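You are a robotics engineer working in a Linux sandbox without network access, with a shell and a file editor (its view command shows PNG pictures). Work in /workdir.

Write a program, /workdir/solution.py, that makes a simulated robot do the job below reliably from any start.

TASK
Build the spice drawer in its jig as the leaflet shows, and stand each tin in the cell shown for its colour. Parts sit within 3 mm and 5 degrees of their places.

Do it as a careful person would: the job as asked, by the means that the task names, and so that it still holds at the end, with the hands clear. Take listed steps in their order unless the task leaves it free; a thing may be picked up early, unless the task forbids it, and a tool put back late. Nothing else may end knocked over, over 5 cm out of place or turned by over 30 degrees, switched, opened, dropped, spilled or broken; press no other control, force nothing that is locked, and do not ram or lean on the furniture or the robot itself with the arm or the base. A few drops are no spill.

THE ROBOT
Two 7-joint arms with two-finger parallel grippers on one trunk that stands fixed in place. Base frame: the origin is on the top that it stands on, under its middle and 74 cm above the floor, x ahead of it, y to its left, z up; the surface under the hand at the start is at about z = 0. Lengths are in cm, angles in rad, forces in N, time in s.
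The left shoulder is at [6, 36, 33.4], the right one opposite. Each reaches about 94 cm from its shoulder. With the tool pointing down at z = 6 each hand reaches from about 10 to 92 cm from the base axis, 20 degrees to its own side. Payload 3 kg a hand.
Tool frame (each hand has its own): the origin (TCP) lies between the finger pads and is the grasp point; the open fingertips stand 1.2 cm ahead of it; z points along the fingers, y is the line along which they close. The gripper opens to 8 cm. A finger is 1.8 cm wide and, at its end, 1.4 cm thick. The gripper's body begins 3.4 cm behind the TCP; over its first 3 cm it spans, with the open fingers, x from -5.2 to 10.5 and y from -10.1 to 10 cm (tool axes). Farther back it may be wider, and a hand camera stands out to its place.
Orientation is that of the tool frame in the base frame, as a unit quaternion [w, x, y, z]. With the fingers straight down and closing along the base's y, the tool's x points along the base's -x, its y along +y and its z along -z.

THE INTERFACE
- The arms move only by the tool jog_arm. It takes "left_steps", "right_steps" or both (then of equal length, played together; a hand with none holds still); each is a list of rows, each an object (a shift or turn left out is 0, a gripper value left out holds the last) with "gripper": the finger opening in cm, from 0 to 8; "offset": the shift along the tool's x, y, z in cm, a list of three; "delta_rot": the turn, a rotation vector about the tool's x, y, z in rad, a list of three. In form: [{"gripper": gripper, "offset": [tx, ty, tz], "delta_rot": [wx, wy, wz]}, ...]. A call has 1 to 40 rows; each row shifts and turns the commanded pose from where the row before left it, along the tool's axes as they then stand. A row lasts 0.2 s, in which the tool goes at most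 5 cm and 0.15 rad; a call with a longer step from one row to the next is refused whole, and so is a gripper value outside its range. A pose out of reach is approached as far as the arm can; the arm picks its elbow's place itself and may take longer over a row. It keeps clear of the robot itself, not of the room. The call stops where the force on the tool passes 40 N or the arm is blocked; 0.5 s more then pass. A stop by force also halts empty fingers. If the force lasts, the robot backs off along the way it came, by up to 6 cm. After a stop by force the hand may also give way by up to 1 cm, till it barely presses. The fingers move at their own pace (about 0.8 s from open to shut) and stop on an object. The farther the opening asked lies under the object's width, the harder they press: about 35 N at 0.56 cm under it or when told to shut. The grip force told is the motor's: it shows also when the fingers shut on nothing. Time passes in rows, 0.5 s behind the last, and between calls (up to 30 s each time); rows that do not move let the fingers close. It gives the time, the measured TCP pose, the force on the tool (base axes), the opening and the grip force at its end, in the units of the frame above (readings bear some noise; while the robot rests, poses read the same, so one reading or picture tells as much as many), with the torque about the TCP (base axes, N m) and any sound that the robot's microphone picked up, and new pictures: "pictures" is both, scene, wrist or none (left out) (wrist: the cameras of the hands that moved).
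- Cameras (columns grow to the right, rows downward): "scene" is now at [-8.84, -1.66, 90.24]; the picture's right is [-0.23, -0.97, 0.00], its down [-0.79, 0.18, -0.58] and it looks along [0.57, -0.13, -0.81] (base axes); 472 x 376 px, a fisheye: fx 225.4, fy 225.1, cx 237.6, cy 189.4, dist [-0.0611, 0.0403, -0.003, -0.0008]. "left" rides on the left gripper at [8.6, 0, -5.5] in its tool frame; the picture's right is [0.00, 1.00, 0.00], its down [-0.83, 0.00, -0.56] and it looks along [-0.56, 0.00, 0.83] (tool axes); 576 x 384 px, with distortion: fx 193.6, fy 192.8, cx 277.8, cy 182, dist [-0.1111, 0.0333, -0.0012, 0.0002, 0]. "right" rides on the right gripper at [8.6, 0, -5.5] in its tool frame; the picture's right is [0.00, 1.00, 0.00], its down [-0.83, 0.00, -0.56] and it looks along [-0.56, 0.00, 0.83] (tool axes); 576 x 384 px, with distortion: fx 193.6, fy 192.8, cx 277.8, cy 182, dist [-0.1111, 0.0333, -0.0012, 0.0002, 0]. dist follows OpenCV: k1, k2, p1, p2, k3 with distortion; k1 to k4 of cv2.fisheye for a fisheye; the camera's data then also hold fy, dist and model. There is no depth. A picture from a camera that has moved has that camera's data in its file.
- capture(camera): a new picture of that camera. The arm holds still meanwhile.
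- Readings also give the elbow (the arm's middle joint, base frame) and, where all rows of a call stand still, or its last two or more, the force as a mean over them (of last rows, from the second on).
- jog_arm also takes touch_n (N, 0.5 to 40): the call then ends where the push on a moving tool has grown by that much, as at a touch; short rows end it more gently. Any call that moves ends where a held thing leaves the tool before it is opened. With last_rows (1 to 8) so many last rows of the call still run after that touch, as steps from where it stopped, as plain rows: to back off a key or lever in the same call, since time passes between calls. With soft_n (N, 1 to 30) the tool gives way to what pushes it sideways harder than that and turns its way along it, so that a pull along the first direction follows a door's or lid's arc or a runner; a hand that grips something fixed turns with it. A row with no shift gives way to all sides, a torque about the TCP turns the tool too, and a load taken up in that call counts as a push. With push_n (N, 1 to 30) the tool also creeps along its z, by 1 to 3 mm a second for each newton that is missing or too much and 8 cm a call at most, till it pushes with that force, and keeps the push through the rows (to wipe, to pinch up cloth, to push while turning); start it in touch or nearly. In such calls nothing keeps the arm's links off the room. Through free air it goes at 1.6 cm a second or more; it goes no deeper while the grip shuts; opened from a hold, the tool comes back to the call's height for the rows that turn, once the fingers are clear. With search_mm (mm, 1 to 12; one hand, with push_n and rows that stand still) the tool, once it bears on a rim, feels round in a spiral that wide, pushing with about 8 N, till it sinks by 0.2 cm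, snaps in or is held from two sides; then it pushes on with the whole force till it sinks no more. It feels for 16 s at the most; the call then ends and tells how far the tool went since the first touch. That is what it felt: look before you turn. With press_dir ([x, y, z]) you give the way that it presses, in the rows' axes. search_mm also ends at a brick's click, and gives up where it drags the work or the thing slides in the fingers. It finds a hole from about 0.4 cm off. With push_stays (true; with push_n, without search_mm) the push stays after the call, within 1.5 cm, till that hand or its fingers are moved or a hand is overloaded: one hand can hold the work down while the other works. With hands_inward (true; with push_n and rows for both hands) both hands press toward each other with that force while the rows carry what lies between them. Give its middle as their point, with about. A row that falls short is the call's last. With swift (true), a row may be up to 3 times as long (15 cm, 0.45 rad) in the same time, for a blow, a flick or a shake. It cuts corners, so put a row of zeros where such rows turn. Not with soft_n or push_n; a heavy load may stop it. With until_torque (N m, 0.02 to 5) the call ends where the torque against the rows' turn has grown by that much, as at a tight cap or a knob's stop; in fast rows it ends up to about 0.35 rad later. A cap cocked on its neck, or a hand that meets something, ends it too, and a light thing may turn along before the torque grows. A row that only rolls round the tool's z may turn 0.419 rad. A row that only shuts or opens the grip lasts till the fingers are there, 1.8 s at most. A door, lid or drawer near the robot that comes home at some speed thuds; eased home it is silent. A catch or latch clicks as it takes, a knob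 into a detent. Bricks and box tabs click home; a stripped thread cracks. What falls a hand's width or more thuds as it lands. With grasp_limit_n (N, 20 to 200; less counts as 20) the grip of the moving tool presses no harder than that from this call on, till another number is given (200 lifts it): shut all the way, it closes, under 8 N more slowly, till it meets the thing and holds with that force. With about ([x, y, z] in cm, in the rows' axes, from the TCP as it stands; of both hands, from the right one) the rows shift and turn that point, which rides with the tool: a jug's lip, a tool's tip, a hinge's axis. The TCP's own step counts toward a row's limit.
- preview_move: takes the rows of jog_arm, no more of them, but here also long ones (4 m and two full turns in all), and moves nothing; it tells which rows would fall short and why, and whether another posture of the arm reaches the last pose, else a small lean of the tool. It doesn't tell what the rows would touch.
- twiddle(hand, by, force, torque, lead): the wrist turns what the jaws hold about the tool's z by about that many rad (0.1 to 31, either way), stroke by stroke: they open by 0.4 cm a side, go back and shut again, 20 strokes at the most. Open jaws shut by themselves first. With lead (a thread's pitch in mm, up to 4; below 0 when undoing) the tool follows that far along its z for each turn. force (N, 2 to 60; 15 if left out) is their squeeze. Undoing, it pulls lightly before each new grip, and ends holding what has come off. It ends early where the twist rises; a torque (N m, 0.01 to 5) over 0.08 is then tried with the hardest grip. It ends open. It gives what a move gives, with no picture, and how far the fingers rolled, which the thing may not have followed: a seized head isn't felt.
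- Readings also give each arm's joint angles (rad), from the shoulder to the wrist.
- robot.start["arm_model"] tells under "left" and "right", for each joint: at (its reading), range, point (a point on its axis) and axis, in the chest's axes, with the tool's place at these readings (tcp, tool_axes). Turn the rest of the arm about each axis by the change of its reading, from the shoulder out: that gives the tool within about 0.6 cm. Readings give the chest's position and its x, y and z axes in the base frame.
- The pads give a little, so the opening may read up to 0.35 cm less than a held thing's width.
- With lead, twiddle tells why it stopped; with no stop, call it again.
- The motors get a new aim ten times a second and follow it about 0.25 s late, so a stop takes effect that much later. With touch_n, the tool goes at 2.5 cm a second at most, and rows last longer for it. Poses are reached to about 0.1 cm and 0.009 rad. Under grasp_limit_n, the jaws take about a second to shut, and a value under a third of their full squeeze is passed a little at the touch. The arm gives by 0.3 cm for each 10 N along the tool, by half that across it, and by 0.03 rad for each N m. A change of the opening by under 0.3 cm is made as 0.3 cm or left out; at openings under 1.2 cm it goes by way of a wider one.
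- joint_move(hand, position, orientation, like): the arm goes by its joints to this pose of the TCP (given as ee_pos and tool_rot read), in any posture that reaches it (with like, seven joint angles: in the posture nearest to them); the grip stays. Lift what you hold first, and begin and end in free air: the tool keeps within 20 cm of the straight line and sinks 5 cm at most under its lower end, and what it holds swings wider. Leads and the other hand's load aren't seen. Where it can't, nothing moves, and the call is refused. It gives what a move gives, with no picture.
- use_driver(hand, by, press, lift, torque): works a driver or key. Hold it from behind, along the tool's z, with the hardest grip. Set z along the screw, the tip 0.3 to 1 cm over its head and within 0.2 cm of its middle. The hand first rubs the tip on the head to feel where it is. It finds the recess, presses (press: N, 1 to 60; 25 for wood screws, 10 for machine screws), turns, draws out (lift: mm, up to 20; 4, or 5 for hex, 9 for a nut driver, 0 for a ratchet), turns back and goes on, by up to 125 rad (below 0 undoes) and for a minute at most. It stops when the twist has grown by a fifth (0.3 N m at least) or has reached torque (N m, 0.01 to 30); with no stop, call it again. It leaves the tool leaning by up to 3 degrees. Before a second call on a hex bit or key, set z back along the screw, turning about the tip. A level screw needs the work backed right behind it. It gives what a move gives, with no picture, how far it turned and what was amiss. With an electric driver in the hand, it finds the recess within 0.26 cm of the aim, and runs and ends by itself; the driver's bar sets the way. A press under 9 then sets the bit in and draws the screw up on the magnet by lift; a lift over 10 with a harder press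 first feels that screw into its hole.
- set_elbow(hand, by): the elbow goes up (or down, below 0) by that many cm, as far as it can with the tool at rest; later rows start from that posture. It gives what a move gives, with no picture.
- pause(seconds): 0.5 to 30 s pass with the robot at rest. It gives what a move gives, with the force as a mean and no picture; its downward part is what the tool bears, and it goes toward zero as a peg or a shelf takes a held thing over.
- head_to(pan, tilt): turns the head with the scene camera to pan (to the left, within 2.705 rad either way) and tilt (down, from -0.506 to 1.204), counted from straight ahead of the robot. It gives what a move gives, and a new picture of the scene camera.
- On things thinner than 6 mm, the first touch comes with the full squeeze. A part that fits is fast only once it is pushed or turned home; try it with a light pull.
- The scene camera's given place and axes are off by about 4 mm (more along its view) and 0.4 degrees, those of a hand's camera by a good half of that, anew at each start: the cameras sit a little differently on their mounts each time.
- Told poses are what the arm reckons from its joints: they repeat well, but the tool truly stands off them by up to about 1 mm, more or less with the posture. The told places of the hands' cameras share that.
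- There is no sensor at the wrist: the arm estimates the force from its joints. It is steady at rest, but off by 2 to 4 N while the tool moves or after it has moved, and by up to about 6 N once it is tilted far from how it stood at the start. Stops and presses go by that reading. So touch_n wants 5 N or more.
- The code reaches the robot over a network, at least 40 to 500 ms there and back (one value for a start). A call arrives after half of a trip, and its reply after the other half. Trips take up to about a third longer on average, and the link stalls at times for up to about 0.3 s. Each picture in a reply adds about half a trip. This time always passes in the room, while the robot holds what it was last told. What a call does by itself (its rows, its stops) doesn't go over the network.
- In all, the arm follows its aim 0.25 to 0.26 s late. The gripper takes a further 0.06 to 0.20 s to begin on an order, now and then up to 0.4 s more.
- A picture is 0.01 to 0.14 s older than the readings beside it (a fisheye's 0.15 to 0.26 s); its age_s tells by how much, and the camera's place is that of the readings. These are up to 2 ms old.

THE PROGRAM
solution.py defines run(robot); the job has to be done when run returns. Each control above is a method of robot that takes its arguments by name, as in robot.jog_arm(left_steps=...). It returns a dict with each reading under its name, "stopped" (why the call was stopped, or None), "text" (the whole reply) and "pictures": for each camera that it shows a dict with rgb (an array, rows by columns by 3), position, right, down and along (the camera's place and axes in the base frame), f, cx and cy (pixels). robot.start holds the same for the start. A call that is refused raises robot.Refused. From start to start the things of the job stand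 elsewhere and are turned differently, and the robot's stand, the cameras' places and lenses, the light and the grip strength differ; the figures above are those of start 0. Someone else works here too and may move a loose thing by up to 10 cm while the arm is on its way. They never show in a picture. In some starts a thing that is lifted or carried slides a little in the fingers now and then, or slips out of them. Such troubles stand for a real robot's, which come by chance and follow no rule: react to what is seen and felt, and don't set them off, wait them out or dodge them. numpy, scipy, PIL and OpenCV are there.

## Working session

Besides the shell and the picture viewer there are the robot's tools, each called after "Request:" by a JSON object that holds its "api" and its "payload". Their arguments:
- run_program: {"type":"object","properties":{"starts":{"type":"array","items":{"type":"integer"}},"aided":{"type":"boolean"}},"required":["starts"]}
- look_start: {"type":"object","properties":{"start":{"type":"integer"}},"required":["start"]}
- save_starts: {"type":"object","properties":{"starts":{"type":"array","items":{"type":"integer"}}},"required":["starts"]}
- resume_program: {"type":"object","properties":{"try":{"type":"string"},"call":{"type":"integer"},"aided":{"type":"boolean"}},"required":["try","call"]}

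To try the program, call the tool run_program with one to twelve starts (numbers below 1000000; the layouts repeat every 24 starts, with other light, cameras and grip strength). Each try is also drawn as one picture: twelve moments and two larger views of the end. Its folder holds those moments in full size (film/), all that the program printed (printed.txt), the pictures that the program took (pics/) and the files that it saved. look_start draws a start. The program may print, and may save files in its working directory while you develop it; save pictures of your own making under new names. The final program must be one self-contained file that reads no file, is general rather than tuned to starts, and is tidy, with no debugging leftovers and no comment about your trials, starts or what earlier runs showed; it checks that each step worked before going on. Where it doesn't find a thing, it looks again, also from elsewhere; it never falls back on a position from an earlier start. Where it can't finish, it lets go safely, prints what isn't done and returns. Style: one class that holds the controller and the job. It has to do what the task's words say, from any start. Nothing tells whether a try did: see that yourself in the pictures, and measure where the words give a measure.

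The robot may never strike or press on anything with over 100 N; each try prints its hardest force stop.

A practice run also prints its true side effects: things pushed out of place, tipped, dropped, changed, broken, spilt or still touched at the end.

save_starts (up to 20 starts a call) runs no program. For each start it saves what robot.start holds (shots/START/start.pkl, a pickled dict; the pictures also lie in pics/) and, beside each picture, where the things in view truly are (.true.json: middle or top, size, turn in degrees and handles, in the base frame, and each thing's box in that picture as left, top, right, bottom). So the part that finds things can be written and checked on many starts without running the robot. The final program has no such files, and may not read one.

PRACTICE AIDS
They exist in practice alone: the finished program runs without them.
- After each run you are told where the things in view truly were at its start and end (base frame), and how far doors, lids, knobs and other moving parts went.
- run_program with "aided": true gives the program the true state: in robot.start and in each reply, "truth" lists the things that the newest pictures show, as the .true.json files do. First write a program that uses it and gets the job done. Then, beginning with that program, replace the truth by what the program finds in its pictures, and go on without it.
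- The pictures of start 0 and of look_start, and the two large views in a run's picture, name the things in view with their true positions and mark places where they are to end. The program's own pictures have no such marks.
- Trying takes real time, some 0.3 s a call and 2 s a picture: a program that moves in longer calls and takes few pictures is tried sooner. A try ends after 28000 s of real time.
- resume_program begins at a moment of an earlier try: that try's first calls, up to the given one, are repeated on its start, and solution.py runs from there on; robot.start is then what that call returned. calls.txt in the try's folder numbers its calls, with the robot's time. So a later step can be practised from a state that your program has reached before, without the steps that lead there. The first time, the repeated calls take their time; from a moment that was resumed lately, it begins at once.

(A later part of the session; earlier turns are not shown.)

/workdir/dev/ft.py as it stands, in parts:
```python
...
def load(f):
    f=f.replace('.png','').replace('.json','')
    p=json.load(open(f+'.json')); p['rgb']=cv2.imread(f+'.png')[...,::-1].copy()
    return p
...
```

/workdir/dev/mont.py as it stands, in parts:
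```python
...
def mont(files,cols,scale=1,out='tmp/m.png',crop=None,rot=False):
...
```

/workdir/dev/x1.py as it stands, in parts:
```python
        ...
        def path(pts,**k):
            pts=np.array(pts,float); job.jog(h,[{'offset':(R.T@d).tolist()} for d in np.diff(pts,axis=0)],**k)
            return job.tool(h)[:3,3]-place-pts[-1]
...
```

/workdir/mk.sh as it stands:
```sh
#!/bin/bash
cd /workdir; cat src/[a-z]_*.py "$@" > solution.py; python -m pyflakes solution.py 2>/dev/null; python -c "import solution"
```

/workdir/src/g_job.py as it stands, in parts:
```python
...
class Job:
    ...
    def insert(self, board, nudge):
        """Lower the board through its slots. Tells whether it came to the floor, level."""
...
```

```bash
cd /workdir && cat dev/spy.py dev/rp.py dev/ed.py dev/x1.py; cat dev/ft.py | head -80; cat dev/h4.py dev/mont.py
```

```text
# ---- development wrapper
import pickle, traceback, time as _time, sys as _sys
np.set_printoptions(precision=2, suppress=True, linewidth=200)
class Spy:
    def __init__(s, robot):
        s.r = robot; s.start = robot.start; s.Refused = robot.Refused; s.log = []; s.n = 0; s.truth = None
    def __getattr__(s, name):
        def call(**kw):
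            s.n += 1
            try: r = getattr(s.r, name)(**kw)
            except s.Refused as e:
                s.log.append((name, kw, str(e))); print('  REFUSED', name, e); raise
            s.log.append((name, kw, r))
            if 'truth' in r: s.truth = r['truth']
            if name == 'preview_move' and 'fall short' in r['text']: print('  #%d preview' % s.n, r['text'][:200])
            if r.get('stopped'):
                h = 'left' if 'left_steps' in kw else 'right'
                print('  #%d STOP' % s.n, r['stopped'][:110], r.get(h + '_ee_pos'), r.get(h + '_wrist_force'))
            if 'sound' in r['text'] or 'heard' in r['text']: print('  #%d SOUND' % s.n, [l for l in r['text'].split('\n') if 'sound' in l or 'heard' in l])
            return r
        return call
def trace(job, spy):
    def wrap_(name, after):
        f = getattr(job, name)
        def g(*a, **k):
            r = f(*a, **k)
            try: after(r, *a, **k)
            except Exception: traceback.print_exc(file=_sys.stdout)
            return r
        setattr(job, name, g)
    def off(f): return np.r_[f.play.off[:3], 100 * f.play.off[3:]]
    def vec(T): return np.r_[T[:3, 3], 100 * turn_of(T)]
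    def mnt(h): return vec(inverse(h.told) @ relative(h.mount))
    def truth(p):
        if not spy.truth: return ''
        t = min(spy.truth, key=lambda t: np.linalg.norm(np.array(t['centre'][:2]) - p[:2]))
        return 'T %s %s y%s t%s %s' % (t['name'][:7], t['centre'], t['yaw'], t['tilt'], t['foot_top_z'])
    H = {
     'survey': lambda r: print('#%d survey jig' % spy.n, world(job.jig)[:2, 3], '%.4f' % yaw_of(world(job.jig)), 'page', world(job.page.parent)[:2, 3], 'L', mnt(job.left), 'R', mnt(job.right), '\n   tins', *[world(t.frame)[:2, 3].round(1) for t in job.tins]),
     'sight_racked': lambda r, b, *a: print('#%d ==' % spy.n, b.name, 'racked', world(b.frame)[:3, 3], off(b.frame), 'share %.2f' % found_share(b.frame), truth(world(b.frame)[:3, 3])),
     'sight_held': lambda r, h, V, B: print('  #%d held' % spy.n, len(V), off(h.load.frame)[[0, 2, 4]], 'mnt', off(h.mount)[:3], 'jig', off(job.jig), 'sh %.2f %.2f' % (r, found_share(*B)), 'tcp', job.tool(h)[:3, 3],
          *(['miss', vec(inverse(job.slot_pose(h.load)) @ world(V[-1].bodies[-1]))] if hasattr(h.load, 'seated') and B else [])),
     'slip': lambda r, h, v: print('     #%d slip %.2f sh %.2f' % (spy.n, r, found_share(*v.bodies)), vec(relative(chain(v.bodies[0])[-2]))[[0, 2, 4]], 'tcp', job.tool(h)[:3, 3]),
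     'insert': lambda r, b, n: print('  #%d INSERT' % spy.n, b.name, n, r),
     'enter': lambda r, b, e, n, V: print('  #%d ENTER' % spy.n, b.name, e, n, r, job.now['left_wrist_force']),
     'check_seated': lambda r, b: print('  #%d seated' % spy.n, b.name, truth(world(b.frame)[:3, 3]), 't', job.now['time_s']),
    }
    for k, v in H.items():
        if hasattr(job, k): wrap_(k, v)
def run(robot):
    import contextlib, io
    live = not isinstance(robot, Spy); spy = Spy(robot) if live else robot
    job = Job(spy); trace(job, spy); t0 = _time.process_time(); globals()['JOB'] = job
    out = open('trace.txt', 'w', buffering=1) if live else _sys.stdout
    last = ''
    with contextlib.redirect_stdout(out):
        try: globals().get('script', Job.run)(job)
        except Exception as e: traceback.print_exc(file=_sys.stdout); last = repr(e)
    print('END', sum(t.done for t in job.boards), sum(t.done for t in job.tins), 'cpu %.0f' % (_time.process_time() - t0), last)
    if live:
        for name, kw, r in spy.log:
            if isinstance(r, dict):
                for p in r.get('pictures', {}).values(): p['rgb'] = cv2.imencode('.png', p['rgb'])[1]
        pickle.dump((robot.start, spy.log), open('log.pkl', 'wb'))
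"""offline replay: python -i rp.py RUN [stop_call]; replies are matched by order and kind"""
exec(open('/workdir/dev/ft.py').read())
exec(compile(open('/workdir/dev/spy.py').read(),'spy.py','exec'))
class Done(BaseException): pass
class Tape:
    class Refused(Exception): pass
    def __init__(s,run,stop=10**9):
        s.start,s.log=pickle.load(open(f'/workdir/runs/{run}/log.pkl','rb')); s.k=0; s.stop=stop
    def __getattr__(s,name):
        def call(**kw):
            if s.k>=min(len(s.log),s.stop): raise Done()
            n,_,r=s.log[s.k]
            if n!=name:
                print('DIVERGED at',s.k+1,n,name); raise Done()
            s.k+=1
            if isinstance(r,str): raise s.Refused(r)
            for p in r.get('pictures',{}).values():
                if p['rgb'].ndim<3: p['rgb']=cv2.imdecode(p['rgb'],1)
            return r
        return call
FITS=[]
_fit=fit
def fit(views,plays,*a,**k):
    _fit(views,plays,*a,**k)
    if SNAP: FITS.append((SPY.n,[overlay(v,SNAP[0]) for v in views[-2:]]) if SPY.n>=SNAP[1] else (SPY.n,[]))
SNAP=None
def replay(name,stop=10**9,snap=None):
    global SPY,SNAP
    SNAP=snap; FITS.clear(); SPY=Spy(Tape(name,stop))
    try: run(SPY)
    except Done: pass
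    return JOB
if sys.argv[0].endswith('rp.py'):
    replay(sys.argv[1],int(sys.argv[2]) if len(sys.argv)>2 else 10**9)
def sub(path,a,b,new):
    path='/workdir/src/'+path; s=open(path).read(); i=s.index(a); j=s.index(b,i+1) if b else len(s)
    open(path,'w').write(s[:i]+new+s[j:])
def rep(path,a,b):
    path='/workdir/src/'+path; s=open(path).read(); assert a in s,a; open(path,'w').write(s.replace(a,b))
def script(job):
    h=job.left; job.park(job.right); rng=np.random.default_rng(0)
    np.set_printoptions(formatter={'float':lambda x:'%5.2f'%x})
    for place,yaw in (((38.6,12.3,13.3),0),((41.3,-3,9.4),-np.pi/2)):
        G=downward(place,yaw); job.travel(h,G); R=G[:3,:3]
        def path(pts,**k):
            pts=np.array(pts,float); job.jog(h,[{'offset':(R.T@d).tolist()} for d in np.diff(pts,axis=0)],**k)
            return job.tool(h)[:3,3]-place-pts[-1]
        def line(a,b,n): return list(np.linspace(a,b,n+1))
        O=np.zeros(3); D=np.array([0,0,-1.]); U=np.array([0,0,1.])
        def rep(name,fn):
            A=[];B=[];C=[]
            for k in range(6):
                a=k*np.pi/3; d=np.array([np.cos(a),np.sin(a),rng.uniform(-.5,.5)])*.6
                path(line(O,d,1)); A.append(fn(d)); B.append(path(line(O,.5*D,4),touch_n=10)); C.append(path(line(.5*D,1.5*D,7),touch_n=10)); path(line(1.5*D,O,2))
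            print(name,*['| %s sd %s'%(np.mean(X,0),np.std(X,0)) for X in (A,B,C)])
        rep('1row  ',lambda d:path(line(d,O,1)))
        rep('6rows ',lambda d:path(line(d,O,6)))
        rep('above ',lambda d:path(line(d,U,1)+line(U,O,6)[1:]))
        V=np.array([.4,.4,1.])
        rep('slant ',lambda d:path(line(d,V,2)+line(V,O,6)[1:]))
        rep('spiral',lambda d:path([d]+[np.array([np.cos(k*1.57)*.3*(1-k/12),np.sin(k*1.57)*.3*(1-k/12),1-k/12]) for k in range(13)]))
import sys,glob,json,os,pickle,time; sys.path.insert(0,'/workdir/dev')
for _f in sorted(glob.glob('/workdir/src/[a-z]_*.py')): exec(compile(open(_f).read(),_f,'exec'))
from mont import mont
np.set_printoptions(precision=3,suppress=True,linewidth=170)
def load(f):
    f=f.replace('.png','').replace('.json','')
    p=json.load(open(f+'.json')); p['rgb']=cv2.imread(f+'.png')[...,::-1].copy()
    return p
def start(i): return pickle.load(open(f'/workdir/shots/{i}/start.pkl','rb'))
def told_mount(d,h):
    T=pose(d[h+'_ee_pos']); T[:3,:3]=Rotation.from_matrix(np.array(d['arm_model'][h]['tool_axes']).T).as_matrix()
    return inverse(T)@told_pose(d['pictures'][h])
def handview(f,M,mp,w,sig=(.05,.05,.05,.0015,.0015,.0015)):
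    p=load(f); tool=make_frame(told_pose(p)@inverse(M),play=make_play(sig),shape=gripper_shape(w))
    v=make_view(p,make_frame(M,tool,mp),tool); v.name=f
    return v
def sceneview(f):
    p=load(f) if isinstance(f,str) else f
    return make_view(p,make_frame(told_pose(p),play=make_play((.4,.4,.5,.005,.005,.005))))
def overlay(v,s=2,reach=3,rot=True):
    im=cv2.resize(np.clip(v.rgb,0,255).astype(np.uint8)[...,::-1],None,fx=s,fy=s,interpolation=cv2.INTER_CUBIC)
    for b,(P,A,L) in zip(v.bodies,visible_edges(v) if v.bodies else []):
        if not len(P): continue
        T=world(b); px,n=edge_normals(v,carry(T,P),A@T[:3,:3].T); o,t=snap(v,px,n,reach)
        for a,nn,oo,tt in zip(px,n,o,t):
            c=(0,255,0) if abs(oo)<1.2 and tt>.15 else (0,0,255) if tt>.15 else (255,0,0)
            f=lambda q:tuple(int(round(x*16)) for x in (q+.5)*s-.5)
            cv2.circle(im,f(a),18,c,-1,cv2.LINE_AA,4)
            if tt>.15: cv2.line(im,f(a),f(a+nn*oo),(0,255,255),1,cv2.LINE_AA,4)
    return im[::-1,::-1].copy() if rot and not v.fisheye else im
def edge_table(views,shape,reach=4,minn=8):
    D={}
    for v in views:
        for b,(P,A,L) in zip(v.bodies,visible_edges(v)):
            if b.shape is not shape or not len(P): continue
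            T=world(b); W=carry(T,P); px,n=edge_normals(v,W,A@T[:3,:3].T); o,t=snap(v,px,n,reach)
            rate=((project(v,W+0.001*np.eye(3)[:,None])-px)*n).sum(-1).T/0.001@T[:3,:3]
            for k in range(len(P)):
                if t[k]>.2: D.setdefault(L[k],[]).append(np.r_[rate[k],o[k],t[k]])
    for l,r in sorted(D.items()):
        r=np.array(r)
        if len(r)<minn: continue
        x=np.zeros(3)
        for _ in range(8):
            w=r[:,4]/(1+((r[:,3]-r[:,:3]@x)/.7)**2); H=r[:,:3].T@(r[:,:3]*w[:,None])+np.eye(3)*60; x=np.linalg.solve(H,r[:,:3].T@(w*r[:,3]))
        P=shape.points[shape.lines==l]
        print('xyz'[shape.axes[shape.lines==l][0].argmax()],np.round(P.mean(0),2),len(r),'shift',np.round(x,2),'sd',np.round(np.sqrt(np.diag(np.linalg.inv(H))),2),'mad %.2f'%np.median(np.abs(r[:,3]-r[:,:3]@x)))
JY={6:-3,13:-3,14:-3,15:-3,16:-3,17:-3,19:-3,5:2,9:2,0:17,3:17,11:17,7:27}
def JJ(i):
    i%=24
    return (25. if i in (8,17) else 30.),float(JY.get(i,7))
RECS={int(f.split('start')[1].split('/')[0]):f for f in sorted(glob.glob('/workdir/runs/01[12]_start*/rec.pkl'))}
def rec(i):
    r=pickle.load(open(RECS[i],'rb')); mp={h:make_play((.17,.17,.17,.003,.003,.003)) for h in ('left','right')}; V=[]
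    for tag,h,p,w,ql,qr in r['pics']:
        if h=='scene': v=sceneview(p)
        else:
            M=told_mount(r['start'],h); tool=make_frame(told_pose(p)@inverse(M),play=make_play((.05,.05,.05,.0015,.0015,.0015)),shape=gripper_shape(max(w,.1)))
            v=make_view(p,make_frame(M,tool,mp[h]),tool)
        v.tag=tag; v.hand=h; v.q={'left':ql,'right':qr}; V.append(v)
    return r,V,mp
def bgr(v): 
    im=v.rgb.astype(np.uint8)[...,::-1]
    return im if v.fisheye else im[::-1,::-1]
def calib(i):
    r,V,mp=rec(i); jig=make_frame(pose((*JJ(i),0)),play=make_play((1,1,0,0,0,.01)),shape=DRAWER); face=make_frame(np.eye(4),jig,shape=FACE); fx=make_frame(np.eye(4),jig,shape=FIXTURES)
    for v in V: v.bodies=[jig,face]; v.screens+=[fx]
    W=[v for v in V if not v.fisheye]
    fit(W,[jig.play,*mp.values()]+[v.tool.play for v in W],(6,4,3,2))
    fit(V[:1],[V[0].camera.play],(4,3,2))
    return r,V,mp,jig
def plane(v,o,u,w,nu,nv):
    g=np.asarray(o,float)+np.arange(nu)[None,:,None]*np.asarray(u,float)+np.arange(nv)[:,None,None]*np.asarray(w,float)
    return sample(v.rgb,project(v,g)).astype(np.uint8)[...,::-1].copy()
exec(open('/workdir/dev/rp.py').read())
name,a,b=sys.argv[1],int(sys.argv[2]),int(sys.argv[3])
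st,log=pickle.load(open(f'/workdir/runs/{name}/log.pkl','rb'))
def tool(r):
    w,*ax=r['left_tool_rot']; return pose(r['left_ee_pos'],Rotation.from_quat([*ax,w]).as_rotvec())
prev=st; E=np.zeros(3); M=told_mount(st,'left')
np.set_printoptions(precision=2,formatter={'float':lambda x:'%5.2f'%x})
for k,(n,kw,r) in enumerate(log,1):
    if n=='capture' and a<=k<=b and 'left' in r['pictures']:
        T=told_pose(r['pictures']['left'])@inverse(M); print(k,'   pic',T[:3,3],'tilt',100*turn_of(T@inverse(downward(yaw=round(yaw_of(T)/np.pi*2)*np.pi/2))))
    if n!='jog_arm': continue
    if 'left_steps' in kw and a<=k<=b:
        T=tool(prev); C=T.copy()
        for row in kw['left_steps']: C=C@pose(row.get('offset',(0,0,0)),row.get('delta_rot',(0,0,0)))
        N=tool(r); d=N[:3,3]-C[:3,3]; E+=d*(not r['stopped'])
        print(k,len(kw['left_steps']),'cmd',C[:3,3]-T[:3,3],100*turn_of(C@inverse(T)),'err',d,'cum',E,'F',r['left_wrist_force'],r['left_torque'],'STOP' if r['stopped'] else '')
    prev=r
import sys,cv2,numpy as np
def mont(files,cols,scale=1,out='tmp/m.png',crop=None,rot=False):
    ims=[]
    for f in files:
        im=cv2.imread(f) if isinstance(f,str) else f
        if crop: im=im[crop[1]:crop[3],crop[0]:crop[2]]
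        if rot: im=im[::-1,::-1]
        im=cv2.resize(im,None,fx=scale,fy=scale,interpolation=cv2.INTER_CUBIC if scale>1 else cv2.INTER_AREA)
        ims.append(im)
    h=max(i.shape[0] for i in ims);w=max(i.shape[1] for i in ims)
    rows=(len(ims)+cols-1)//cols
    M=np.zeros((rows*h,cols*w,3),np.uint8)
    for k,i in enumerate(ims):
        M[(k//cols)*h:(k//cols)*h+i.shape[0],(k%cols)*w:(k%cols)*w+i.shape[1]]=i
    cv2.imwrite('/workdir/'+out,M)
```

```bash
cd /workdir && ./mk.sh dev/spy.py
```

```text
(no output)
```

Request:
{"api": "run_program", "payload": {"starts": [6,0,8], "aided": true}}

```text
start 6: the program ran to its end; ended at 567 s after 282 calls; force stops 0; side effects: none; picture: runs/016_start6/film.png
truly, at the start (base frame, cm): drawer side middle [37.1, 18.5, 3.2], turned 0.0 degrees; drawer side middle [37.1, 22.2, 3.2], turned 0.0 degrees; drawer back middle [37.5, 25.9, 3.2], turned 0.0 degrees; long divider middle [37.5, 29.6, 2.4], turned 0.0 degrees; long divider middle [37.5, 33.3, 2.4], turned 0.0 degrees; short divider middle [29.0, 37.0, 2.4], turned 0.0 degrees; short divider middle [29.0, 40.7, 2.4], turned 0.0 degrees; short divider middle [45.9, 37.0, 2.4], turned 0.0 degrees; short divider middle [45.9, 40.7, 2.4], turned 0.0 degrees; paprika tin middle [37.5, -55.6, 3.5], turned 14.0 degrees; sage tin middle [48.4, -52.8, 3.5], turned 61.0 degrees; turmeric tin middle [9.8, -10.8, 3.5], turned 91.0 degrees; pepper tin middle [41.3, -32.2, 3.5], turned -156.0 degrees; mace tin middle [22.1, -47.5, 3.5], turned 97.0 degrees; juniper tin middle [20.7, -30.0, 3.5], turned -160.0 degrees; salt tin middle [29.1, -25.1, 3.5], turned -96.0 degrees
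truly, at the end (base frame, cm): drawer side middle [39.7, 12.3, 3.4], turned 0.0 degrees; drawer side middle [39.5, -18.3, 3.4], turned 0.0 degrees; drawer back middle [37.8, 25.9, 3.2], turned 0.0 degrees; long divider middle [37.5, 29.6, 2.4], turned 0.0 degrees; long divider middle [37.5, 33.3, 2.4], turned 0.0 degrees; short divider middle [29.0, 37.0, 2.4], turned 0.0 degrees; short divider middle [29.0, 40.7, 2.4], turned 0.0 degrees; paprika tin middle [37.5, -55.6, 3.5], turned 14.0 degrees; sage tin middle [48.4, -52.8, 3.5], turned 61.0 degrees; turmeric tin middle [9.8, -10.8, 3.5], turned 91.0 degrees; pepper tin middle [41.3, -32.2, 3.5], turned -156.0 degrees; mace tin middle [22.1, -47.5, 3.5], turned 97.0 degrees; juniper tin middle [20.7, -30.0, 3.5], turned -160.0 degrees; salt tin middle [29.1, -25.1, 3.5], turned -96.0 degrees; cloves tin middle [49.3, -33.8, 3.5], turned -171.0 degrees; basil tin middle [61.7, -30.6, 3.5], turned -7.0 degrees
END 2 0 cpu 75 RuntimeError('the back does not go into its slots')

start 0: the program ran to its end; ended at 560 s after 346 calls; force stops 0; side effects: none; picture: runs/016_start0/film.png
truly, at the start (base frame, cm): drawer side middle [37.1, 38.5, 3.2], turned 0.0 degrees; drawer side middle [37.1, 42.2, 3.2], turned 0.0 degrees; drawer back middle [37.5, 45.9, 3.2], turned 0.0 degrees; long divider middle [37.5, 49.6, 2.4], turned 0.0 degrees; long divider middle [37.5, 53.3, 2.4], turned 0.0 degrees; short divider middle [29.0, 57.0, 2.4], turned 0.0 degrees; short divider middle [29.0, 60.7, 2.4], turned 0.0 degrees; short divider middle [45.9, 57.0, 2.4], turned 0.0 degrees; short divider middle [45.9, 60.7, 2.4], turned 0.0 degrees; paprika tin middle [32.3, -7.1, 3.5], turned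 -70.0 degrees; sage tin middle [9.0, -9.4, 3.5], turned 18.0 degrees; turmeric tin middle [13.5, 5.2, 3.5], turned 129.0 degrees; pepper tin middle [22.1, -30.0, 3.5], turned -4.0 degrees; mace tin middle [36.5, -25.0, 3.5], turned 90.0 degrees; juniper tin middle [37.3, -18.2, 3.5], turned 11.0 degrees; salt tin middle [16.0, 21.6, 3.5], turned 71.0 degrees
truly, at the end (base frame, cm): drawer side middle [39.7, 32.3, 3.4], turned 0.0 degrees; drawer side middle [39.7, 1.7, 3.4], turned 0.0 degrees; drawer back middle [47.7, 17.0, 3.4], turned -90.0 degrees; long divider middle [41.4, 17.0, 2.6], turned -90.0 degrees; long divider middle [35.4, 17.0, 2.6], turned -90.0 degrees; short divider middle [29.0, 57.0, 2.4], turned 0.0 degrees; short divider middle [29.0, 60.7, 2.4], turned 0.0 degrees; short divider middle [46.4, 56.9, 2.4], turned 0.0 degrees; short divider middle [45.9, 60.7, 2.4], turned 0.0 degrees; paprika tin middle [32.3, -7.1, 3.5], turned -70.0 degrees; sage tin middle [9.0, -9.4, 3.5], turned 18.0 degrees; turmeric tin middle [13.5, 5.2, 3.5], turned 129.0 degrees; pepper tin middle [22.1, -30.0, 3.5], turned -4.0 degrees; mace tin middle [36.5, -25.0, 3.5], turned 90.0 degrees; juniper tin middle [37.3, -18.2, 3.5], turned 11.0 degrees; salt tin middle [16.0, 21.6, 3.5], turned 71.0 degrees
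END 5 0 cpu 89 RuntimeError('the short divider 1 does not go into its slots')

start 8: the program ran to its end; ended at 351 s after 246 calls; force stops 0; side effects: drawer long is still touched; picture: runs/016_start8/film.png
truly, at the start (base frame, cm): drawer side middle [32.1, 28.5, 3.2], turned 0.0 degrees; drawer side middle [32.1, 32.2, 3.2], turned 0.0 degrees; drawer back middle [32.5, 35.9, 3.2], turned 0.0 degrees; long divider middle [32.5, 39.6, 2.4], turned 0.0 degrees; long divider middle [32.5, 43.3, 2.4], turned 0.0 degrees; short divider middle [24.0, 47.0, 2.4], turned 0.0 degrees; short divider middle [24.0, 50.7, 2.4], turned 0.0 degrees; short divider middle [40.9, 47.0, 2.4], turned 0.0 degrees; short divider middle [40.9, 50.7, 2.4], turned 0.0 degrees; paprika tin middle [29.7, -40.1, 3.5], turned -147.0 degrees; sage tin middle [32.3, -26.2, 3.5], turned -134.0 degrees; turmeric tin middle [23.9, -17.5, 3.5], turned -119.0 degrees; pepper tin middle [43.1, -41.6, 3.5], turned -125.0 degrees; mace tin middle [4.9, -22.8, 3.5], turned 28.0 degrees; juniper tin middle [52.3, -26.1, 3.5], turned 46.0 degrees; salt tin middle [14.3, 0.4, 3.5], turned -86.0 degrees
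truly, at the end (base frame, cm): drawer side middle [34.5, 22.3, 3.4], turned 0.0 degrees; drawer side middle [34.6, -8.3, 3.4], turned 0.0 degrees; drawer back middle [42.5, 7.0, 3.4], turned -90.0 degrees; long divider middle [36.3, 6.9, 2.6], turned -90.0 degrees; long divider middle [33.2, 43.3, 2.4], turned 0.0 degrees; short divider middle [24.0, 47.0, 2.4], turned 0.0 degrees; short divider middle [24.0, 50.7, 2.4], turned 0.0 degrees; short divider middle [40.9, 47.0, 2.4], turned 0.0 degrees; short divider middle [40.9, 50.7, 2.4], turned 0.0 degrees; paprika tin middle [29.7, -40.1, 3.5], turned -147.0 degrees; sage tin middle [32.3, -26.2, 3.5], turned -134.0 degrees; turmeric tin middle [23.9, -17.5, 3.5], turned -119.0 degrees; pepper tin middle [43.1, -41.6, 3.5], turned -125.0 degrees; mace tin middle [4.9, -22.8, 3.5], turned 28.0 degrees; juniper tin middle [52.3, -26.1, 3.5], turned 46.0 degrees; salt tin middle [14.3, 0.4, 3.5], turned -86.0 degrees
END 4 0 cpu 63 RuntimeError('the fingers met something at the front long divider')
```

```bash
cd /workdir; cut -c1-190 runs/016_start6/trace.txt | head -120
```

```text
#40 survey jig [30.11 -3.08] 0.0011 page [55.   -3.04] L [ 0.05  0.05  0.03 -0.09  0.3   0.04] R [ 0.29  0.1   0.24 -0.04  0.19 -0.13] 
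   tins [ 37.6 -55.5] [ 48.5 -52.8] [  9.9 -10.8] [ 41.4 -32.1] [ 22.2 -47.5] [ 20.8 -30. ] [ 29.2 -25.1] [ 49.4 -33.8] [ 61.7 -30.7] [ 48.4 -42.4]
#44 == left side racked [37.32 18.46  0.58] [-0.07  0.02 -0.02  0.48 -0.   -0.12] share 0.94 T drawer  [37.1, 18.5, 3.2] y0.0 t0 [0.6, 5.8]
  #48 held 1 [ 0.01 -0.03 -0.03] mnt [ 0.06  0.   -0.  ] jig [0. 0. 0. 0. 0. 0.] sh 0.96 0.00 tcp [36.32 18.41  5.24]
     #48 slip 0.06 sh 0.96 [-0.   -0.01 -0.39] tcp [36.32 18.41  5.24]
     #52 slip 0.12 sh 0.92 [-0.04  0.03 -0.65] tcp [38.96 12.19 14.17]
  #52 held 1 [-0.02 -0.03 -0.03] mnt [ 0.07 -0.   -0.01] jig [ 0.06  0.06  0.01  0.15 -0.05  0.12] sh 0.90 0.99 tcp [38.96 12.19 14.17] miss [ 0.21 -0.13  8.62 -0.19  0.06 -0.27]
     #54 slip 0.09 sh 0.90 [-0.02  0.03 -0.5 ] tcp [39.03 12.34 13.3 ]
  #54 held 2 [-0.02 -0.04 -0.06] mnt [ 0.07 -0.   -0.  ] jig [ 0.08  0.07  0.01  0.2  -0.04  0.18] sh 0.89 0.98 tcp [39.03 12.34 13.3 ] miss [ 0.28  0.03  7.76 -0.26  0.06 -0.3 ]
     #56 slip 0.09 sh 0.93 [-0.02  0.03 -0.54] tcp [39.01 12.32 13.28]
  #56 held 3 [-0.02 -0.04 -0.08] mnt [ 0.07 -0.   -0.  ] jig [ 0.08  0.07  0.01  0.19 -0.06  0.22] sh 0.89 0.97 tcp [39.01 12.32 13.28] miss [ 0.28  0.01  7.77 -0.21 -0.81  0.53]
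     #58 slip 0.09 sh 0.89 [-0.02  0.03 -0.46] tcp [38.98 12.24 13.3 ]
  #58 held 4 [-0.02 -0.04 -0.1 ] mnt [ 0.07 -0.   -0.  ] jig [ 0.08  0.07  0.01  0.2  -0.02  0.23] sh 0.89 0.97 tcp [38.98 12.24 13.3 ] miss [ 0.2  -0.04  7.71  0.32  0.75 -0.36]
     #60 slip 0.07 sh 0.90 [-0.02  0.03 -0.38] tcp [39.04 12.31 12.26]
  #60 ENTER left side 8.2 [0.25 0.  ] True [-1.0, -1.1, -1.0]
     #62 slip 0.04 sh 0.95 [-0.02  0.02 -0.12] tcp [39.03 12.32  8.8 ]
  #62 held 1 [ 0.02 -0.04 -0.02] mnt [ 0.08 -0.01 -0.01] jig [0.11 0.07 0.01 0.1  0.06 0.2 ] sh 0.94 0.94 tcp [39.03 12.32  8.8 ] miss [ 0.24  0.01  3.27  0.42  0.7  -0.23]
     #64 slip 0.02 sh 0.98 [-0.    0.    0.11] tcp [38.83 12.29  8.72]
  #64 held 2 [ 0.02 -0.04 -0.03] mnt [ 0.07 -0.   -0.01] jig [0.11 0.07 0.   0.07 0.03 0.17] sh 0.95 0.91 tcp [38.83 12.29  8.72] miss [ 0.09  0.01  3.23  0.52 -0.12 -0.19]
     #66 slip 0.04 sh 0.99 [-0.01  0.01 -0.18] tcp [38.76 12.33  8.76]
  #66 held 3 [ 0.02 -0.04 -0.07] mnt [ 0.07 -0.   -0.01] jig [0.13 0.06 0.   0.01 0.08 0.3 ] sh 0.96 0.81 tcp [38.76 12.33  8.76] miss [ 0.01 -0.01  3.31 -0.29 -0.24  0.52]
     #68 slip 0.04 sh 0.96 [-0.01  0.01 -0.3 ] tcp [38.8  12.33  8.72]
  #68 held 4 [ 0.02 -0.05 -0.09] mnt [ 0.07 -0.   -0.01] jig [ 0.12  0.06 -0.01  0.02  0.05  0.35] sh 0.96 0.83 tcp [38.8  12.33  8.72] miss [ 0.08 -0.04  3.26 -0.28 -0.18 -0.39]
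     #70 slip 0.02 sh 0.96 [-0.01  0.01 -0.03] tcp [38.78 12.3   7.66]
  #70 ENTER left side 3.7 [0.05 0.  ] True [-0.4, -0.4, -0.7]
     #72 slip 0.06 sh 0.96 [-0.02 -0.01  0.54] tcp [38.84 12.32  5.42]
  #72 INSERT left side (0, 0) True
  #75 seated left side T drawer  [39.6, 12.3, 3.4] y0.0 t0 [0.8, 6.0] t 151.8
#79 == right side racked [37.32 22.17  0.58] [-0.12 -0.05 -0.01 -0.02  0.   -0.23] share 0.96 T drawer  [37.1, 22.2, 3.2] y0.0 t180 [0.6, 5.8]
  #83 held 1 [ 0.02 -0.04 -0.01] mnt [ 0.05  0.   -0.01] jig [ 0.06  0.08 -0.01  0.09  0.03  0.22] sh 0.95 0.00 tcp [36.33 22.13  5.17]
     #83 slip 0.02 sh 0.96 [-0.   -0.   -0.12] tcp [36.33 22.13  5.17]
     #87 slip 0.06 sh 0.98 [ 0.03 -0.02  0.26] tcp [ 39.1  -18.38  14.03]
  #87 held 1 [-0.01 -0.02  0.01] mnt [ 0.05  0.   -0.01] jig [ 0.02  0.04 -0.01 -0.   -0.16  0.26] sh 0.96 0.96 tcp [ 39.1  -18.38  14.03] miss [ 0.31 -0.05  8.65 -0.32  0.14 -0.33]
     #89 slip 0.05 sh 0.98 [-0.02  0.02  0.2 ] tcp [ 39.05 -18.29  13.12]
  #89 held 2 [-0.01 -0.02  0.02] mnt [ 0.05  0.01 -0.01] jig [ 0.02  0.04 -0.03  0.06 -0.22  0.25] sh 0.98 0.92 tcp [ 39.05 -18.29  13.12] miss [0.23 0.05 7.75 0.26 0.3  0.33]
     #91 slip 0.04 sh 0.96 [-0.02  0.02  0.22] tcp [ 39.04 -18.29  13.11]
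  #91 held 3 [-0.01 -0.01  0.04] mnt [ 0.05  0.01 -0.01] jig [ 0.03  0.04 -0.04  0.07 -0.24  0.29] sh 0.98 0.88 tcp [ 39.04 -18.29  13.11] miss [0.22 0.04 7.74 0.24 0.34 0.29]
     #93 slip 0.04 sh 0.96 [-0.01  0.01  0.2 ] tcp [ 39.05 -18.34  13.07]
  #93 held 4 [-0.01 -0.01  0.05] mnt [ 0.05  0.01 -0.02] jig [ 0.02  0.04 -0.06  0.11 -0.31  0.26] sh 0.97 0.92 tcp [ 39.05 -18.34  13.07] miss [ 0.29 -0.03  7.74 -0.38 -0.18 -0.24]
     #95 slip 0.03 sh 0.98 [-0.02  0.01  0.18] tcp [ 39.05 -18.34  12.07]
  #95 ENTER right side 8.2 [0.25 0.  ] True [0.2, 0.4, -0.2]
     #97 slip 0.04 sh 0.98 [-0.01  0.01  0.28] tcp [ 39.05 -18.31   8.58]
  #97 held 1 [ 0.04 -0.05  0.  ] mnt [ 0.05 -0.   -0.  ] jig [ 0.03  0.07  0.03 -0.04 -0.15  0.05] sh 0.98 0.99 tcp [ 39.05 -18.31   8.58] miss [ 0.35 -0.02  3.12 -0.21 -0.4  -0.05]
     #99 slip 0.04 sh 0.94 [0.   0.01 0.25] tcp [ 38.79 -18.32   8.72]
  #99 held 2 [ 0.03 -0.05  0.02] mnt [ 0.05  0.   -0.01] jig [ 0.01  0.06 -0.01 -0.03 -0.31  0.12] sh 0.95 1.00 tcp [ 38.79 -18.32   8.72] miss [ 0.09 -0.02  3.27 -0.22 -0.26 -0.14]
     #101 slip 0.06 sh 0.96 [-0.01  0.02  0.35] tcp [ 38.79 -18.27   7.69]
  #101 ENTER right side 3.7 [0.05 0.  ] True [-0.9, -1.2, -1.4]
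     #103 slip 0.12 sh 0.93 [-0.02  0.03  0.76] tcp [ 38.78 -18.34   5.4 ]
  #103 INSERT right side (0, 0) True
  #106 seated right side T drawer  [39.6, -18.3, 3.4] y0.0 t180 [0.8, 6.0] t 204.3
#110 == back racked [37.68 25.91  0.59] [ 0.02  0.03 -0.02  0.22  0.    0.19] share 0.99 T drawer  [37.5, 25.9, 3.2] y0.0 t0 [0.6, 5.8]
  #114 held 1 [ 0.04 -0.03 -0.02] mnt [ 0.05  0.   -0.  ] jig [-0.01  0.04 -0.01  0.07 -0.11  0.06] sh 0.94 0.00 tcp [37.75 25.85  5.12]
     #114 slip 0.02 sh 0.95 [0.   0.01 0.09] tcp [37.75 25.85  5.12]
     #118 slip 0.03 sh 0.96 [ 0.01  0.01 -0.11] tcp [47.62  3.84 11.85]
     #120 slip 0.05 sh 1.00 [ 0.02  0.01 -0.29] tcp [47.73 -3.02 11.81]
  #120 held 2 [ 0.03 -0.05 -0.  ] mnt [ 0.06  0.01 -0.01] jig [ 0.01  0.04 -0.02  0.02 -0.03 -0.12] sh 0.98 0.98 tcp [47.73 -3.02 11.81] miss [-0.19  0.13  6.4   0.02 -0.03  0.25]
     #122 slip 0.08 sh 0.97 [-0.02  0.04  0.27] tcp [47.64 -3.15 10.92]
  #122 held 3 [ 0.03 -0.04 -0.04] mnt [ 0.06  0.01 -0.01] jig [ 0.01  0.04 -0.02  0.06 -0.07 -0.1 ] sh 0.96 0.97 tcp [47.64 -3.15 10.92] miss [-0.07  0.03  5.58 -0.04 -0.11  0.25]
     #124 slip 0.09 sh 0.98 [-0.02  0.04  0.32] tcp [47.59 -3.25 10.87]
  #124 held 4 [ 0.05 -0.07  0.12] mnt [ 0.06  0.01 -0.01] jig [ 0.01  0.03 -0.01  0.02 -0.08 -0.12] sh 0.96 0.98 tcp [47.59 -3.25 10.87] miss [ 0.03 -0.02  5.5   0.    0.11  0.28]
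     #126 slip 0.05 sh 0.98 [-0.01  0.03  0.12] tcp [47.58 -3.22  9.9 ]
  #126 ENTER back 6.0 [0 0] True [-0.9, -0.5, -1.3]
     #128 slip 0.51 sh 0.90 [ 0.01 -0.06 -2.85] tcp [47.6  -3.26  5.35]
  #128 INSERT back (0, 0) False
#138 == back racked [37.96 25.88  0.58] [-0.09  0.    0.01 -0.45 -0.   -0.1 ] share 1.00 T drawer  [37.7, 25.9, 3.2] y0.0 t0 [0.6, 5.8]
  #142 held 1 [-0.04 -0.02 -0.02] mnt [ 0.07  0.   -0.  ] jig [ 0.01  0.03 -0.01  0.02 -0.08 -0.12] sh 0.96 0.00 tcp [37.96 25.87  5.14]
     #142 slip 0.04 sh 0.96 [0.   0.   0.21] tcp [37.96 25.87  5.14]
     #146 slip 0.03 sh 0.95 [ 0.01 -0.01 -0.11] tcp [47.81  3.81 11.8 ]
     #148 slip 0.04 sh 0.96 [ 0.01 -0.01 -0.17] tcp [47.65 -3.1  11.8 ]
  #148 held 2 [-0.05 -0.01  0.02] mnt [ 0.06  0.01 -0.01] jig [ 0.01  0.04 -0.03  0.14 -0.04  0.02] sh 0.96 0.99 tcp [47.65 -3.1  11.8 ] miss [-0.13  0.07  6.47 -0.01 -0.38 -0.04]
     #150 slip 0.04 sh 0.98 [-0.02  0.01  0.23] tcp [47.64 -3.16 10.82]
  #150 held 3 [-0.04 -0.    0.  ] mnt [ 0.06  0.01 -0.  ] jig [ 0.    0.05 -0.02  0.13 -0.06 -0.03] sh 0.95 0.99 tcp [47.64 -3.16 10.82] miss [-0.07  0.03  5.48 -0.03 -0.39  0.07]
     #152 slip 0.01 sh 0.95 [-0.01 -0.    0.03] tcp [47.62 -3.22 10.87]
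  #152 held 4 [-0.04 -0.02  0.05] mnt [ 0.06  0.01 -0.  ] jig [ 0.    0.04 -0.02  0.11 -0.07 -0.05] sh 0.95 0.99 tcp [47.62 -3.22 10.87] miss [-0.05  0.03  5.55 -0.08  0.52  0.12]
     #154 slip 0.02 sh 0.95 [-0.01 -0.01 -0.06] tcp [47.6  -3.31 10.88]
  #154 held 5 [-0.04 -0.02  0.06] mnt [ 0.06  0.01 -0.  ] jig [ 0.    0.04 -0.02  0.12 -0.07 -0.05] sh 0.94 0.99 tcp [47.6  -3.31 10.88] miss [ 0.06 -0.    5.54 -0.12  0.55  0.08]
     #156 slip 0.04 sh 0.98 [ 0.   -0.02 -0.16] tcp [47.56 -3.22  9.9 ]
  #156 ENTER back 6.0 [0 0] True [0.5, -0.3, -1.4]
     #158 slip 0.48 sh 0.89 [ 0.   -0.05 -2.7 ] tcp [47.65 -3.29  5.36]
  #158 INSERT back (0, 0) False
  #162 STOP stopped in row 22 (left hand): the force on the tool changed by as much as was asked; the commanded pose now l [38.1, 25.88, 5.13] [-0.8, -0.7, -0.6]
#168 == back racked [38.06 25.91  0.59] [ 0.02  0.01 -0.01  0.63 -0.   -0.26] share 0.99 T drawer  [37.8, 25.9, 3.2] y0.0 t0 [0.6, 5.8]
  #172 held 1 [-0.04 -0.01 -0.01] mnt [ 0.06  0.   -0.  ] jig [ 0.    0.04 -0.02  0.12 -0.07 -0.05] sh 0.96 0.00 tcp [38.02 25.91  5.16]
     #172 slip 0.01 sh 0.96 [ 0.   -0.   -0.04] tcp [38.02 25.91  5.16]
     #176 slip 0.04 sh 0.99 [ 0.   -0.    0.22] tcp [47.76  3.95 11.98]
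     #178 slip 0.03 sh 1.00 [ 0.01 -0.02 -0.07] tcp [47.68 -3.04 11.76]
  #178 held 2 [-0.04  0.02 -0.  ] mnt [ 0.06  0.01 -0.01] jig [-0.01  0.03 -0.05  0.17 -0.04 -0.08] sh 0.99 0.99 tcp [47.68 -3.04 11.76] miss [-0.11  0.11  6.39 -0.19 -0.18 -0.13]
     #180 slip 0.08 sh 0.94 [-0.03  0.01  0.48] tcp [47.56 -3.25 10.84]
  #180 held 3 [-0.03  0.01  0.01] mnt [ 0.06  0.01 -0.  ] jig [-0.02  0.03 -0.03  0.07 -0.02 -0.13] sh 0.98 0.99 tcp [47.56 -3.25 10.84] miss [ 0.    0.02  5.52  0.72  0.88 -0.07]
     #182 slip 0.08 sh 0.94 [-0.04  0.01  0.45] tcp [47.54 -3.27 10.89]
  #182 held 4 [-0.01 -0.01  0.15] mnt [ 0.06  0.01 -0.  ] jig [-0.01  0.02 -0.02  0.02 -0.07 -0.16] sh 0.96 0.99 tcp [47.54 -3.27 10.89] miss [ 0.08 -0.03  5.51 -0.17  0.1  -0.03]
     #184 slip 0.05 sh 0.98 [-0.03  0.01  0.3 ] tcp [47.6  -3.28  9.81]
  #184 ENTER back 6.0 [0.08 0.  ] True [-0.9, -1.4, -2.6]
  #185 STOP stopped in row 25 (left hand): the force on the tool changed by as much as was asked; the commanded pose now l [47.57, -3.27, 5.36] [-1.3, 1.3, 0.6]
     #186 slip 0.52 sh 0.94 [-0.02 -0.07 -2.79] tcp [47.57 -3.27  5.36]
  #186 INSERT back (0.08, 0) False
  #190 STOP stopped in row 22 (left hand): the force on the tool changed by as much as was asked; the commanded pose now l [38.07, 25.84, 5.14] [-1.8, -0.3, 0.6]
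#196 == back racked [38.08 25.89  0.57] [ 0.01  0.01  0.01  0.19 -0.    0.02] share 0.99 T drawer  [37.9, 25.9, 3.2] y0.0 t0 [0.6, 5.8]
  #200 held 1 [-0.02 -0.   -0.03] mnt [ 0.06  0.   -0.  ] jig [-0.01  0.02 -0.02  0.02 -0.07 -0.16] sh 0.95 0.00 tcp [38.08 25.83  5.16]
     #200 slip 0.02 sh 0.94 [0.   0.   0.12] tcp [38.08 25.83  5.16]
     #204 slip 0.03 sh 0.96 [ 0.01 -0.    0.14] tcp [47.69  3.83 11.87]
     #206 slip 0.08 sh 0.99 [-0.01  0.02  0.38] tcp [47.64 -3.1  11.7 ]
  #206 held 2 [-0.02  0.01  0.06] mnt [ 0.06  0.01 -0.01] jig [-0.03  0.03 -0.04  0.19 -0.02 -0.23] sh 0.98 0.99 tcp [47.64 -3.1  11.7 ] miss [-0.23  0.07  6.36  0.48  0.12  0.14]
     #208 slip 0.03 sh 0.96 [-0.02 -0.    0.19] tcp [47.58 -3.19 10.9 ]
  #208 held 3 [-0.02 -0.    0.11] mnt [ 0.06  0.01 -0.01] jig [-0.03  0.02 -0.02  0.1  -0.06 -0.27] sh 0.97 0.98 tcp [47.58 -3.19 10.9 ] miss [-0.07  0.    5.57 -0.39  0.19  0.19]
     #210 slip 0.04 sh 0.96 [-0.02  0.    0.22] tcp [47.53 -3.21 10.95]
  #210 held 4 [-0.01  0.01  0.06] mnt [ 0.06  0.01 -0.  ] jig [-0.03  0.03 -0.02  0.11 -0.08 -0.28] sh 0.96 0.98 tcp [47.53 -3.21 10.95] miss [-0.04 -0.03  5.55  0.38  0.24  0.18]
     #212 slip 0.02 sh 0.98 [-0.02 -0.    0.11] tcp [47.6  -3.14 10.93]
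  #212 held 5 [-0.01  0.    0.07] mnt [ 0.06  0.01 -0.  ] jig [-0.03  0.03 -0.02  0.1  -0.09 -0.28] sh 0.96 0.99 tcp [47.6  -3.14 10.93] miss [-0.14 -0.01  5.57 -0.49  0.15 -0.74]
     #214 slip 0.14 sh 0.96 [-0.02 -0.01  0.85] tcp [47.6  -3.17  9.78]
  #214 ENTER back 6.0 [-0.08  0.  ] True [-1.3, -1.3, -1.2]
     #216 slip 1.17 sh 0.93 [-0.01 -0.2  -6.13] tcp [47.63 -3.19  5.37]
  #216 INSERT back (-0.08, 0) False
  #220 STOP stopped in row 22 (left hand): the force on the tool changed by as much as was asked; the commanded pose now l [37.94, 25.82, 5.14] [-2.3, -1.1, 0.9]
#226 == back racked [37.93 25.89  0.59] [-0.07  0.   -0.    0.7   0.    0.3 ] share 0.99 T drawer  [37.7, 25.8, 3.2] y0.0 t0 [0.6, 5.8]
  #230 held 1 [-0.   -0.01 -0.03] mnt [ 0.07  0.   -0.  ] jig [-0.03  0.03 -0.02  0.1  -0.09 -0.28] sh 0.93 0.00 tcp [37.92 25.81  5.21]
     #230 slip 0.01 sh 0.93 [ 0.   -0.    0.03] tcp [37.92 25.81  5.21]
     #234 slip 0.06 sh 0.95 [ 0.01 -0.01  0.29] tcp [47.68  3.88 11.72]
     #236 slip 0.11 sh 0.96 [-0.01  0.02  0.53] tcp [47.72 -3.03 11.95]
  #236 held 2 [-0.01  0.01  0.03] mnt [ 0.06  0.01 -0.  ] jig [ 0.02  0.06 -0.02  0.02  0.07 -0.22] sh 0.94 0.99 tcp [47.72 -3.03 11.95] miss [-0.13  0.06  6.62 -0.32  0.16  0.14]
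```

```bash
cd /workdir && cat > dev/sh.py <<'EOF'
"""python dev/sh.py RUN scale cols call call ... : montage of raw pictures by call number"""
import sys,pickle,cv2,numpy as np; sys.path.insert(0,'/workdir/dev')
from mont import mont
st,log=pickle.load(open(f'/workdir/runs/{sys.argv[1]}/log.pkl','rb')); ims=[]
for k in sys.argv[4:]:
    for cam,p in log[int(k)-1][2]['pictures'].items():
        im=cv2.imdecode(p['rgb'],1)[...,::-1]
        im=np.ascontiguousarray(im if cam=='scene' else im[::-1,::-1])
        cv2.putText(im,k,(5,20),0,.6,(0,255,255),2); ims.append(im)
mont(ims,int(sys.argv[3]),float(sys.argv[2]))
EOF
python dev/sh.py 016_start6 1.6 2 126 128 214 216; python dev/h4.py 016_start6 124 129; grep -n "INSERT\|STOP\|Error" runs/016_start0/trace.txt | cut -c1-150
```

```text
124    pic [47.70 -3.10 10.91] tilt [ 0.00 -0.07  0.17]
125 9 cmd [ 0.01  0.02 -1.00] [ 0.00  0.00  0.00] err [-0.02  0.01  0.03] cum [-0.02  0.01  0.03] F [-0.9, -0.5, -1.3] [-0.06, 0.06, 0.11] 
126    pic [47.71 -3.08  9.94] tilt [-0.00 -0.00  0.12]
127 25 cmd [ 0.00  0.00 -5.00] [ 0.00  0.00  0.00] err [ 0.02 -0.04  0.45] cum [ 0.00 -0.03  0.48] F [-4.0, 2.8, 9.0] [-0.01, 0.1, 0.02] 
128    pic [47.73 -3.11  5.37] tilt [-0.03  0.20  0.08]
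129 26 cmd [-0.00  0.00 10.15] [ 0.00  0.00  0.00] err [-0.03  0.05 -0.43] cum [-0.03  0.02  0.05] F [-1.5, -0.2, -2.8] [0.04, -0.13, 0.02] 
23:  #79 STOP stopped in row 14 (left hand): the force on the tool changed by as much as was asked; the commanded pose now l [38.47, 32.34, 5.36] [-1.
25:  #80 INSERT left side (0, 0) True
50:  #114 STOP stopped in row 14 (left hand): the force on the tool changed by as much as was asked; the commanded pose now l [38.51, 1.77, 5.35] [-1.
52:  #115 INSERT right side (0, 0) True
64:  #137 STOP stopped in row 26 (left hand): the force on the tool changed by as much as was asked; the commanded pose now l [47.55, 17.2, 5.42] [-1.
66:  #138 INSERT back (0, 0) True
79:  #161 INSERT rear long divider (0, 0) True
96:  #188 INSERT front long divider (0, 0) True
97:  #194 STOP stopped in row 13 (left hand): the force on the tool changed by as much as was asked; the commanded pose now l [35.28, 16.93, 5.59] [-0
110:  #214 INSERT short divider 1 (0, 0) False
111:  #218 STOP stopped in row 22 (left hand): the force on the tool changed by as much as was asked; the commanded pose now l [47.78, 57.01, 3.75] [0
121:  #237 STOP stopped in row 4 (left hand): the force on the tool changed by as much as was asked; the commanded pose now li [42.63, 8.06, 8.28] [0.
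122:  #237 INSERT short divider 1 (0, 0) False
136:  #263 INSERT short divider 1 (0.08, 0) False
148:  #287 INSERT short divider 1 (-0.08, 0) False
149:  #291 STOP stopped in row 22 (left hand): the force on the tool changed by as much as was asked; the commanded pose now l [47.74, 56.96, 3.65] [1
163:  #313 INSERT short divider 1 (0, 0.08) False
164:  #317 STOP stopped in row 22 (left hand): the force on the tool changed by as much as was asked; the commanded pose now l [47.67, 56.95, 3.65] [-
178:  #340 STOP stopped in row 4 (left hand): the force on the tool changed by as much as was asked; the commanded pose now li [42.34, 7.95, 8.23] [0.
179:  #340 INSERT short divider 1 (0, -0.08) False
188:    raise RuntimeError(f'the {board.name} does not go into its slots')
189:RuntimeError: the short divider 1 does not go into its slots
```

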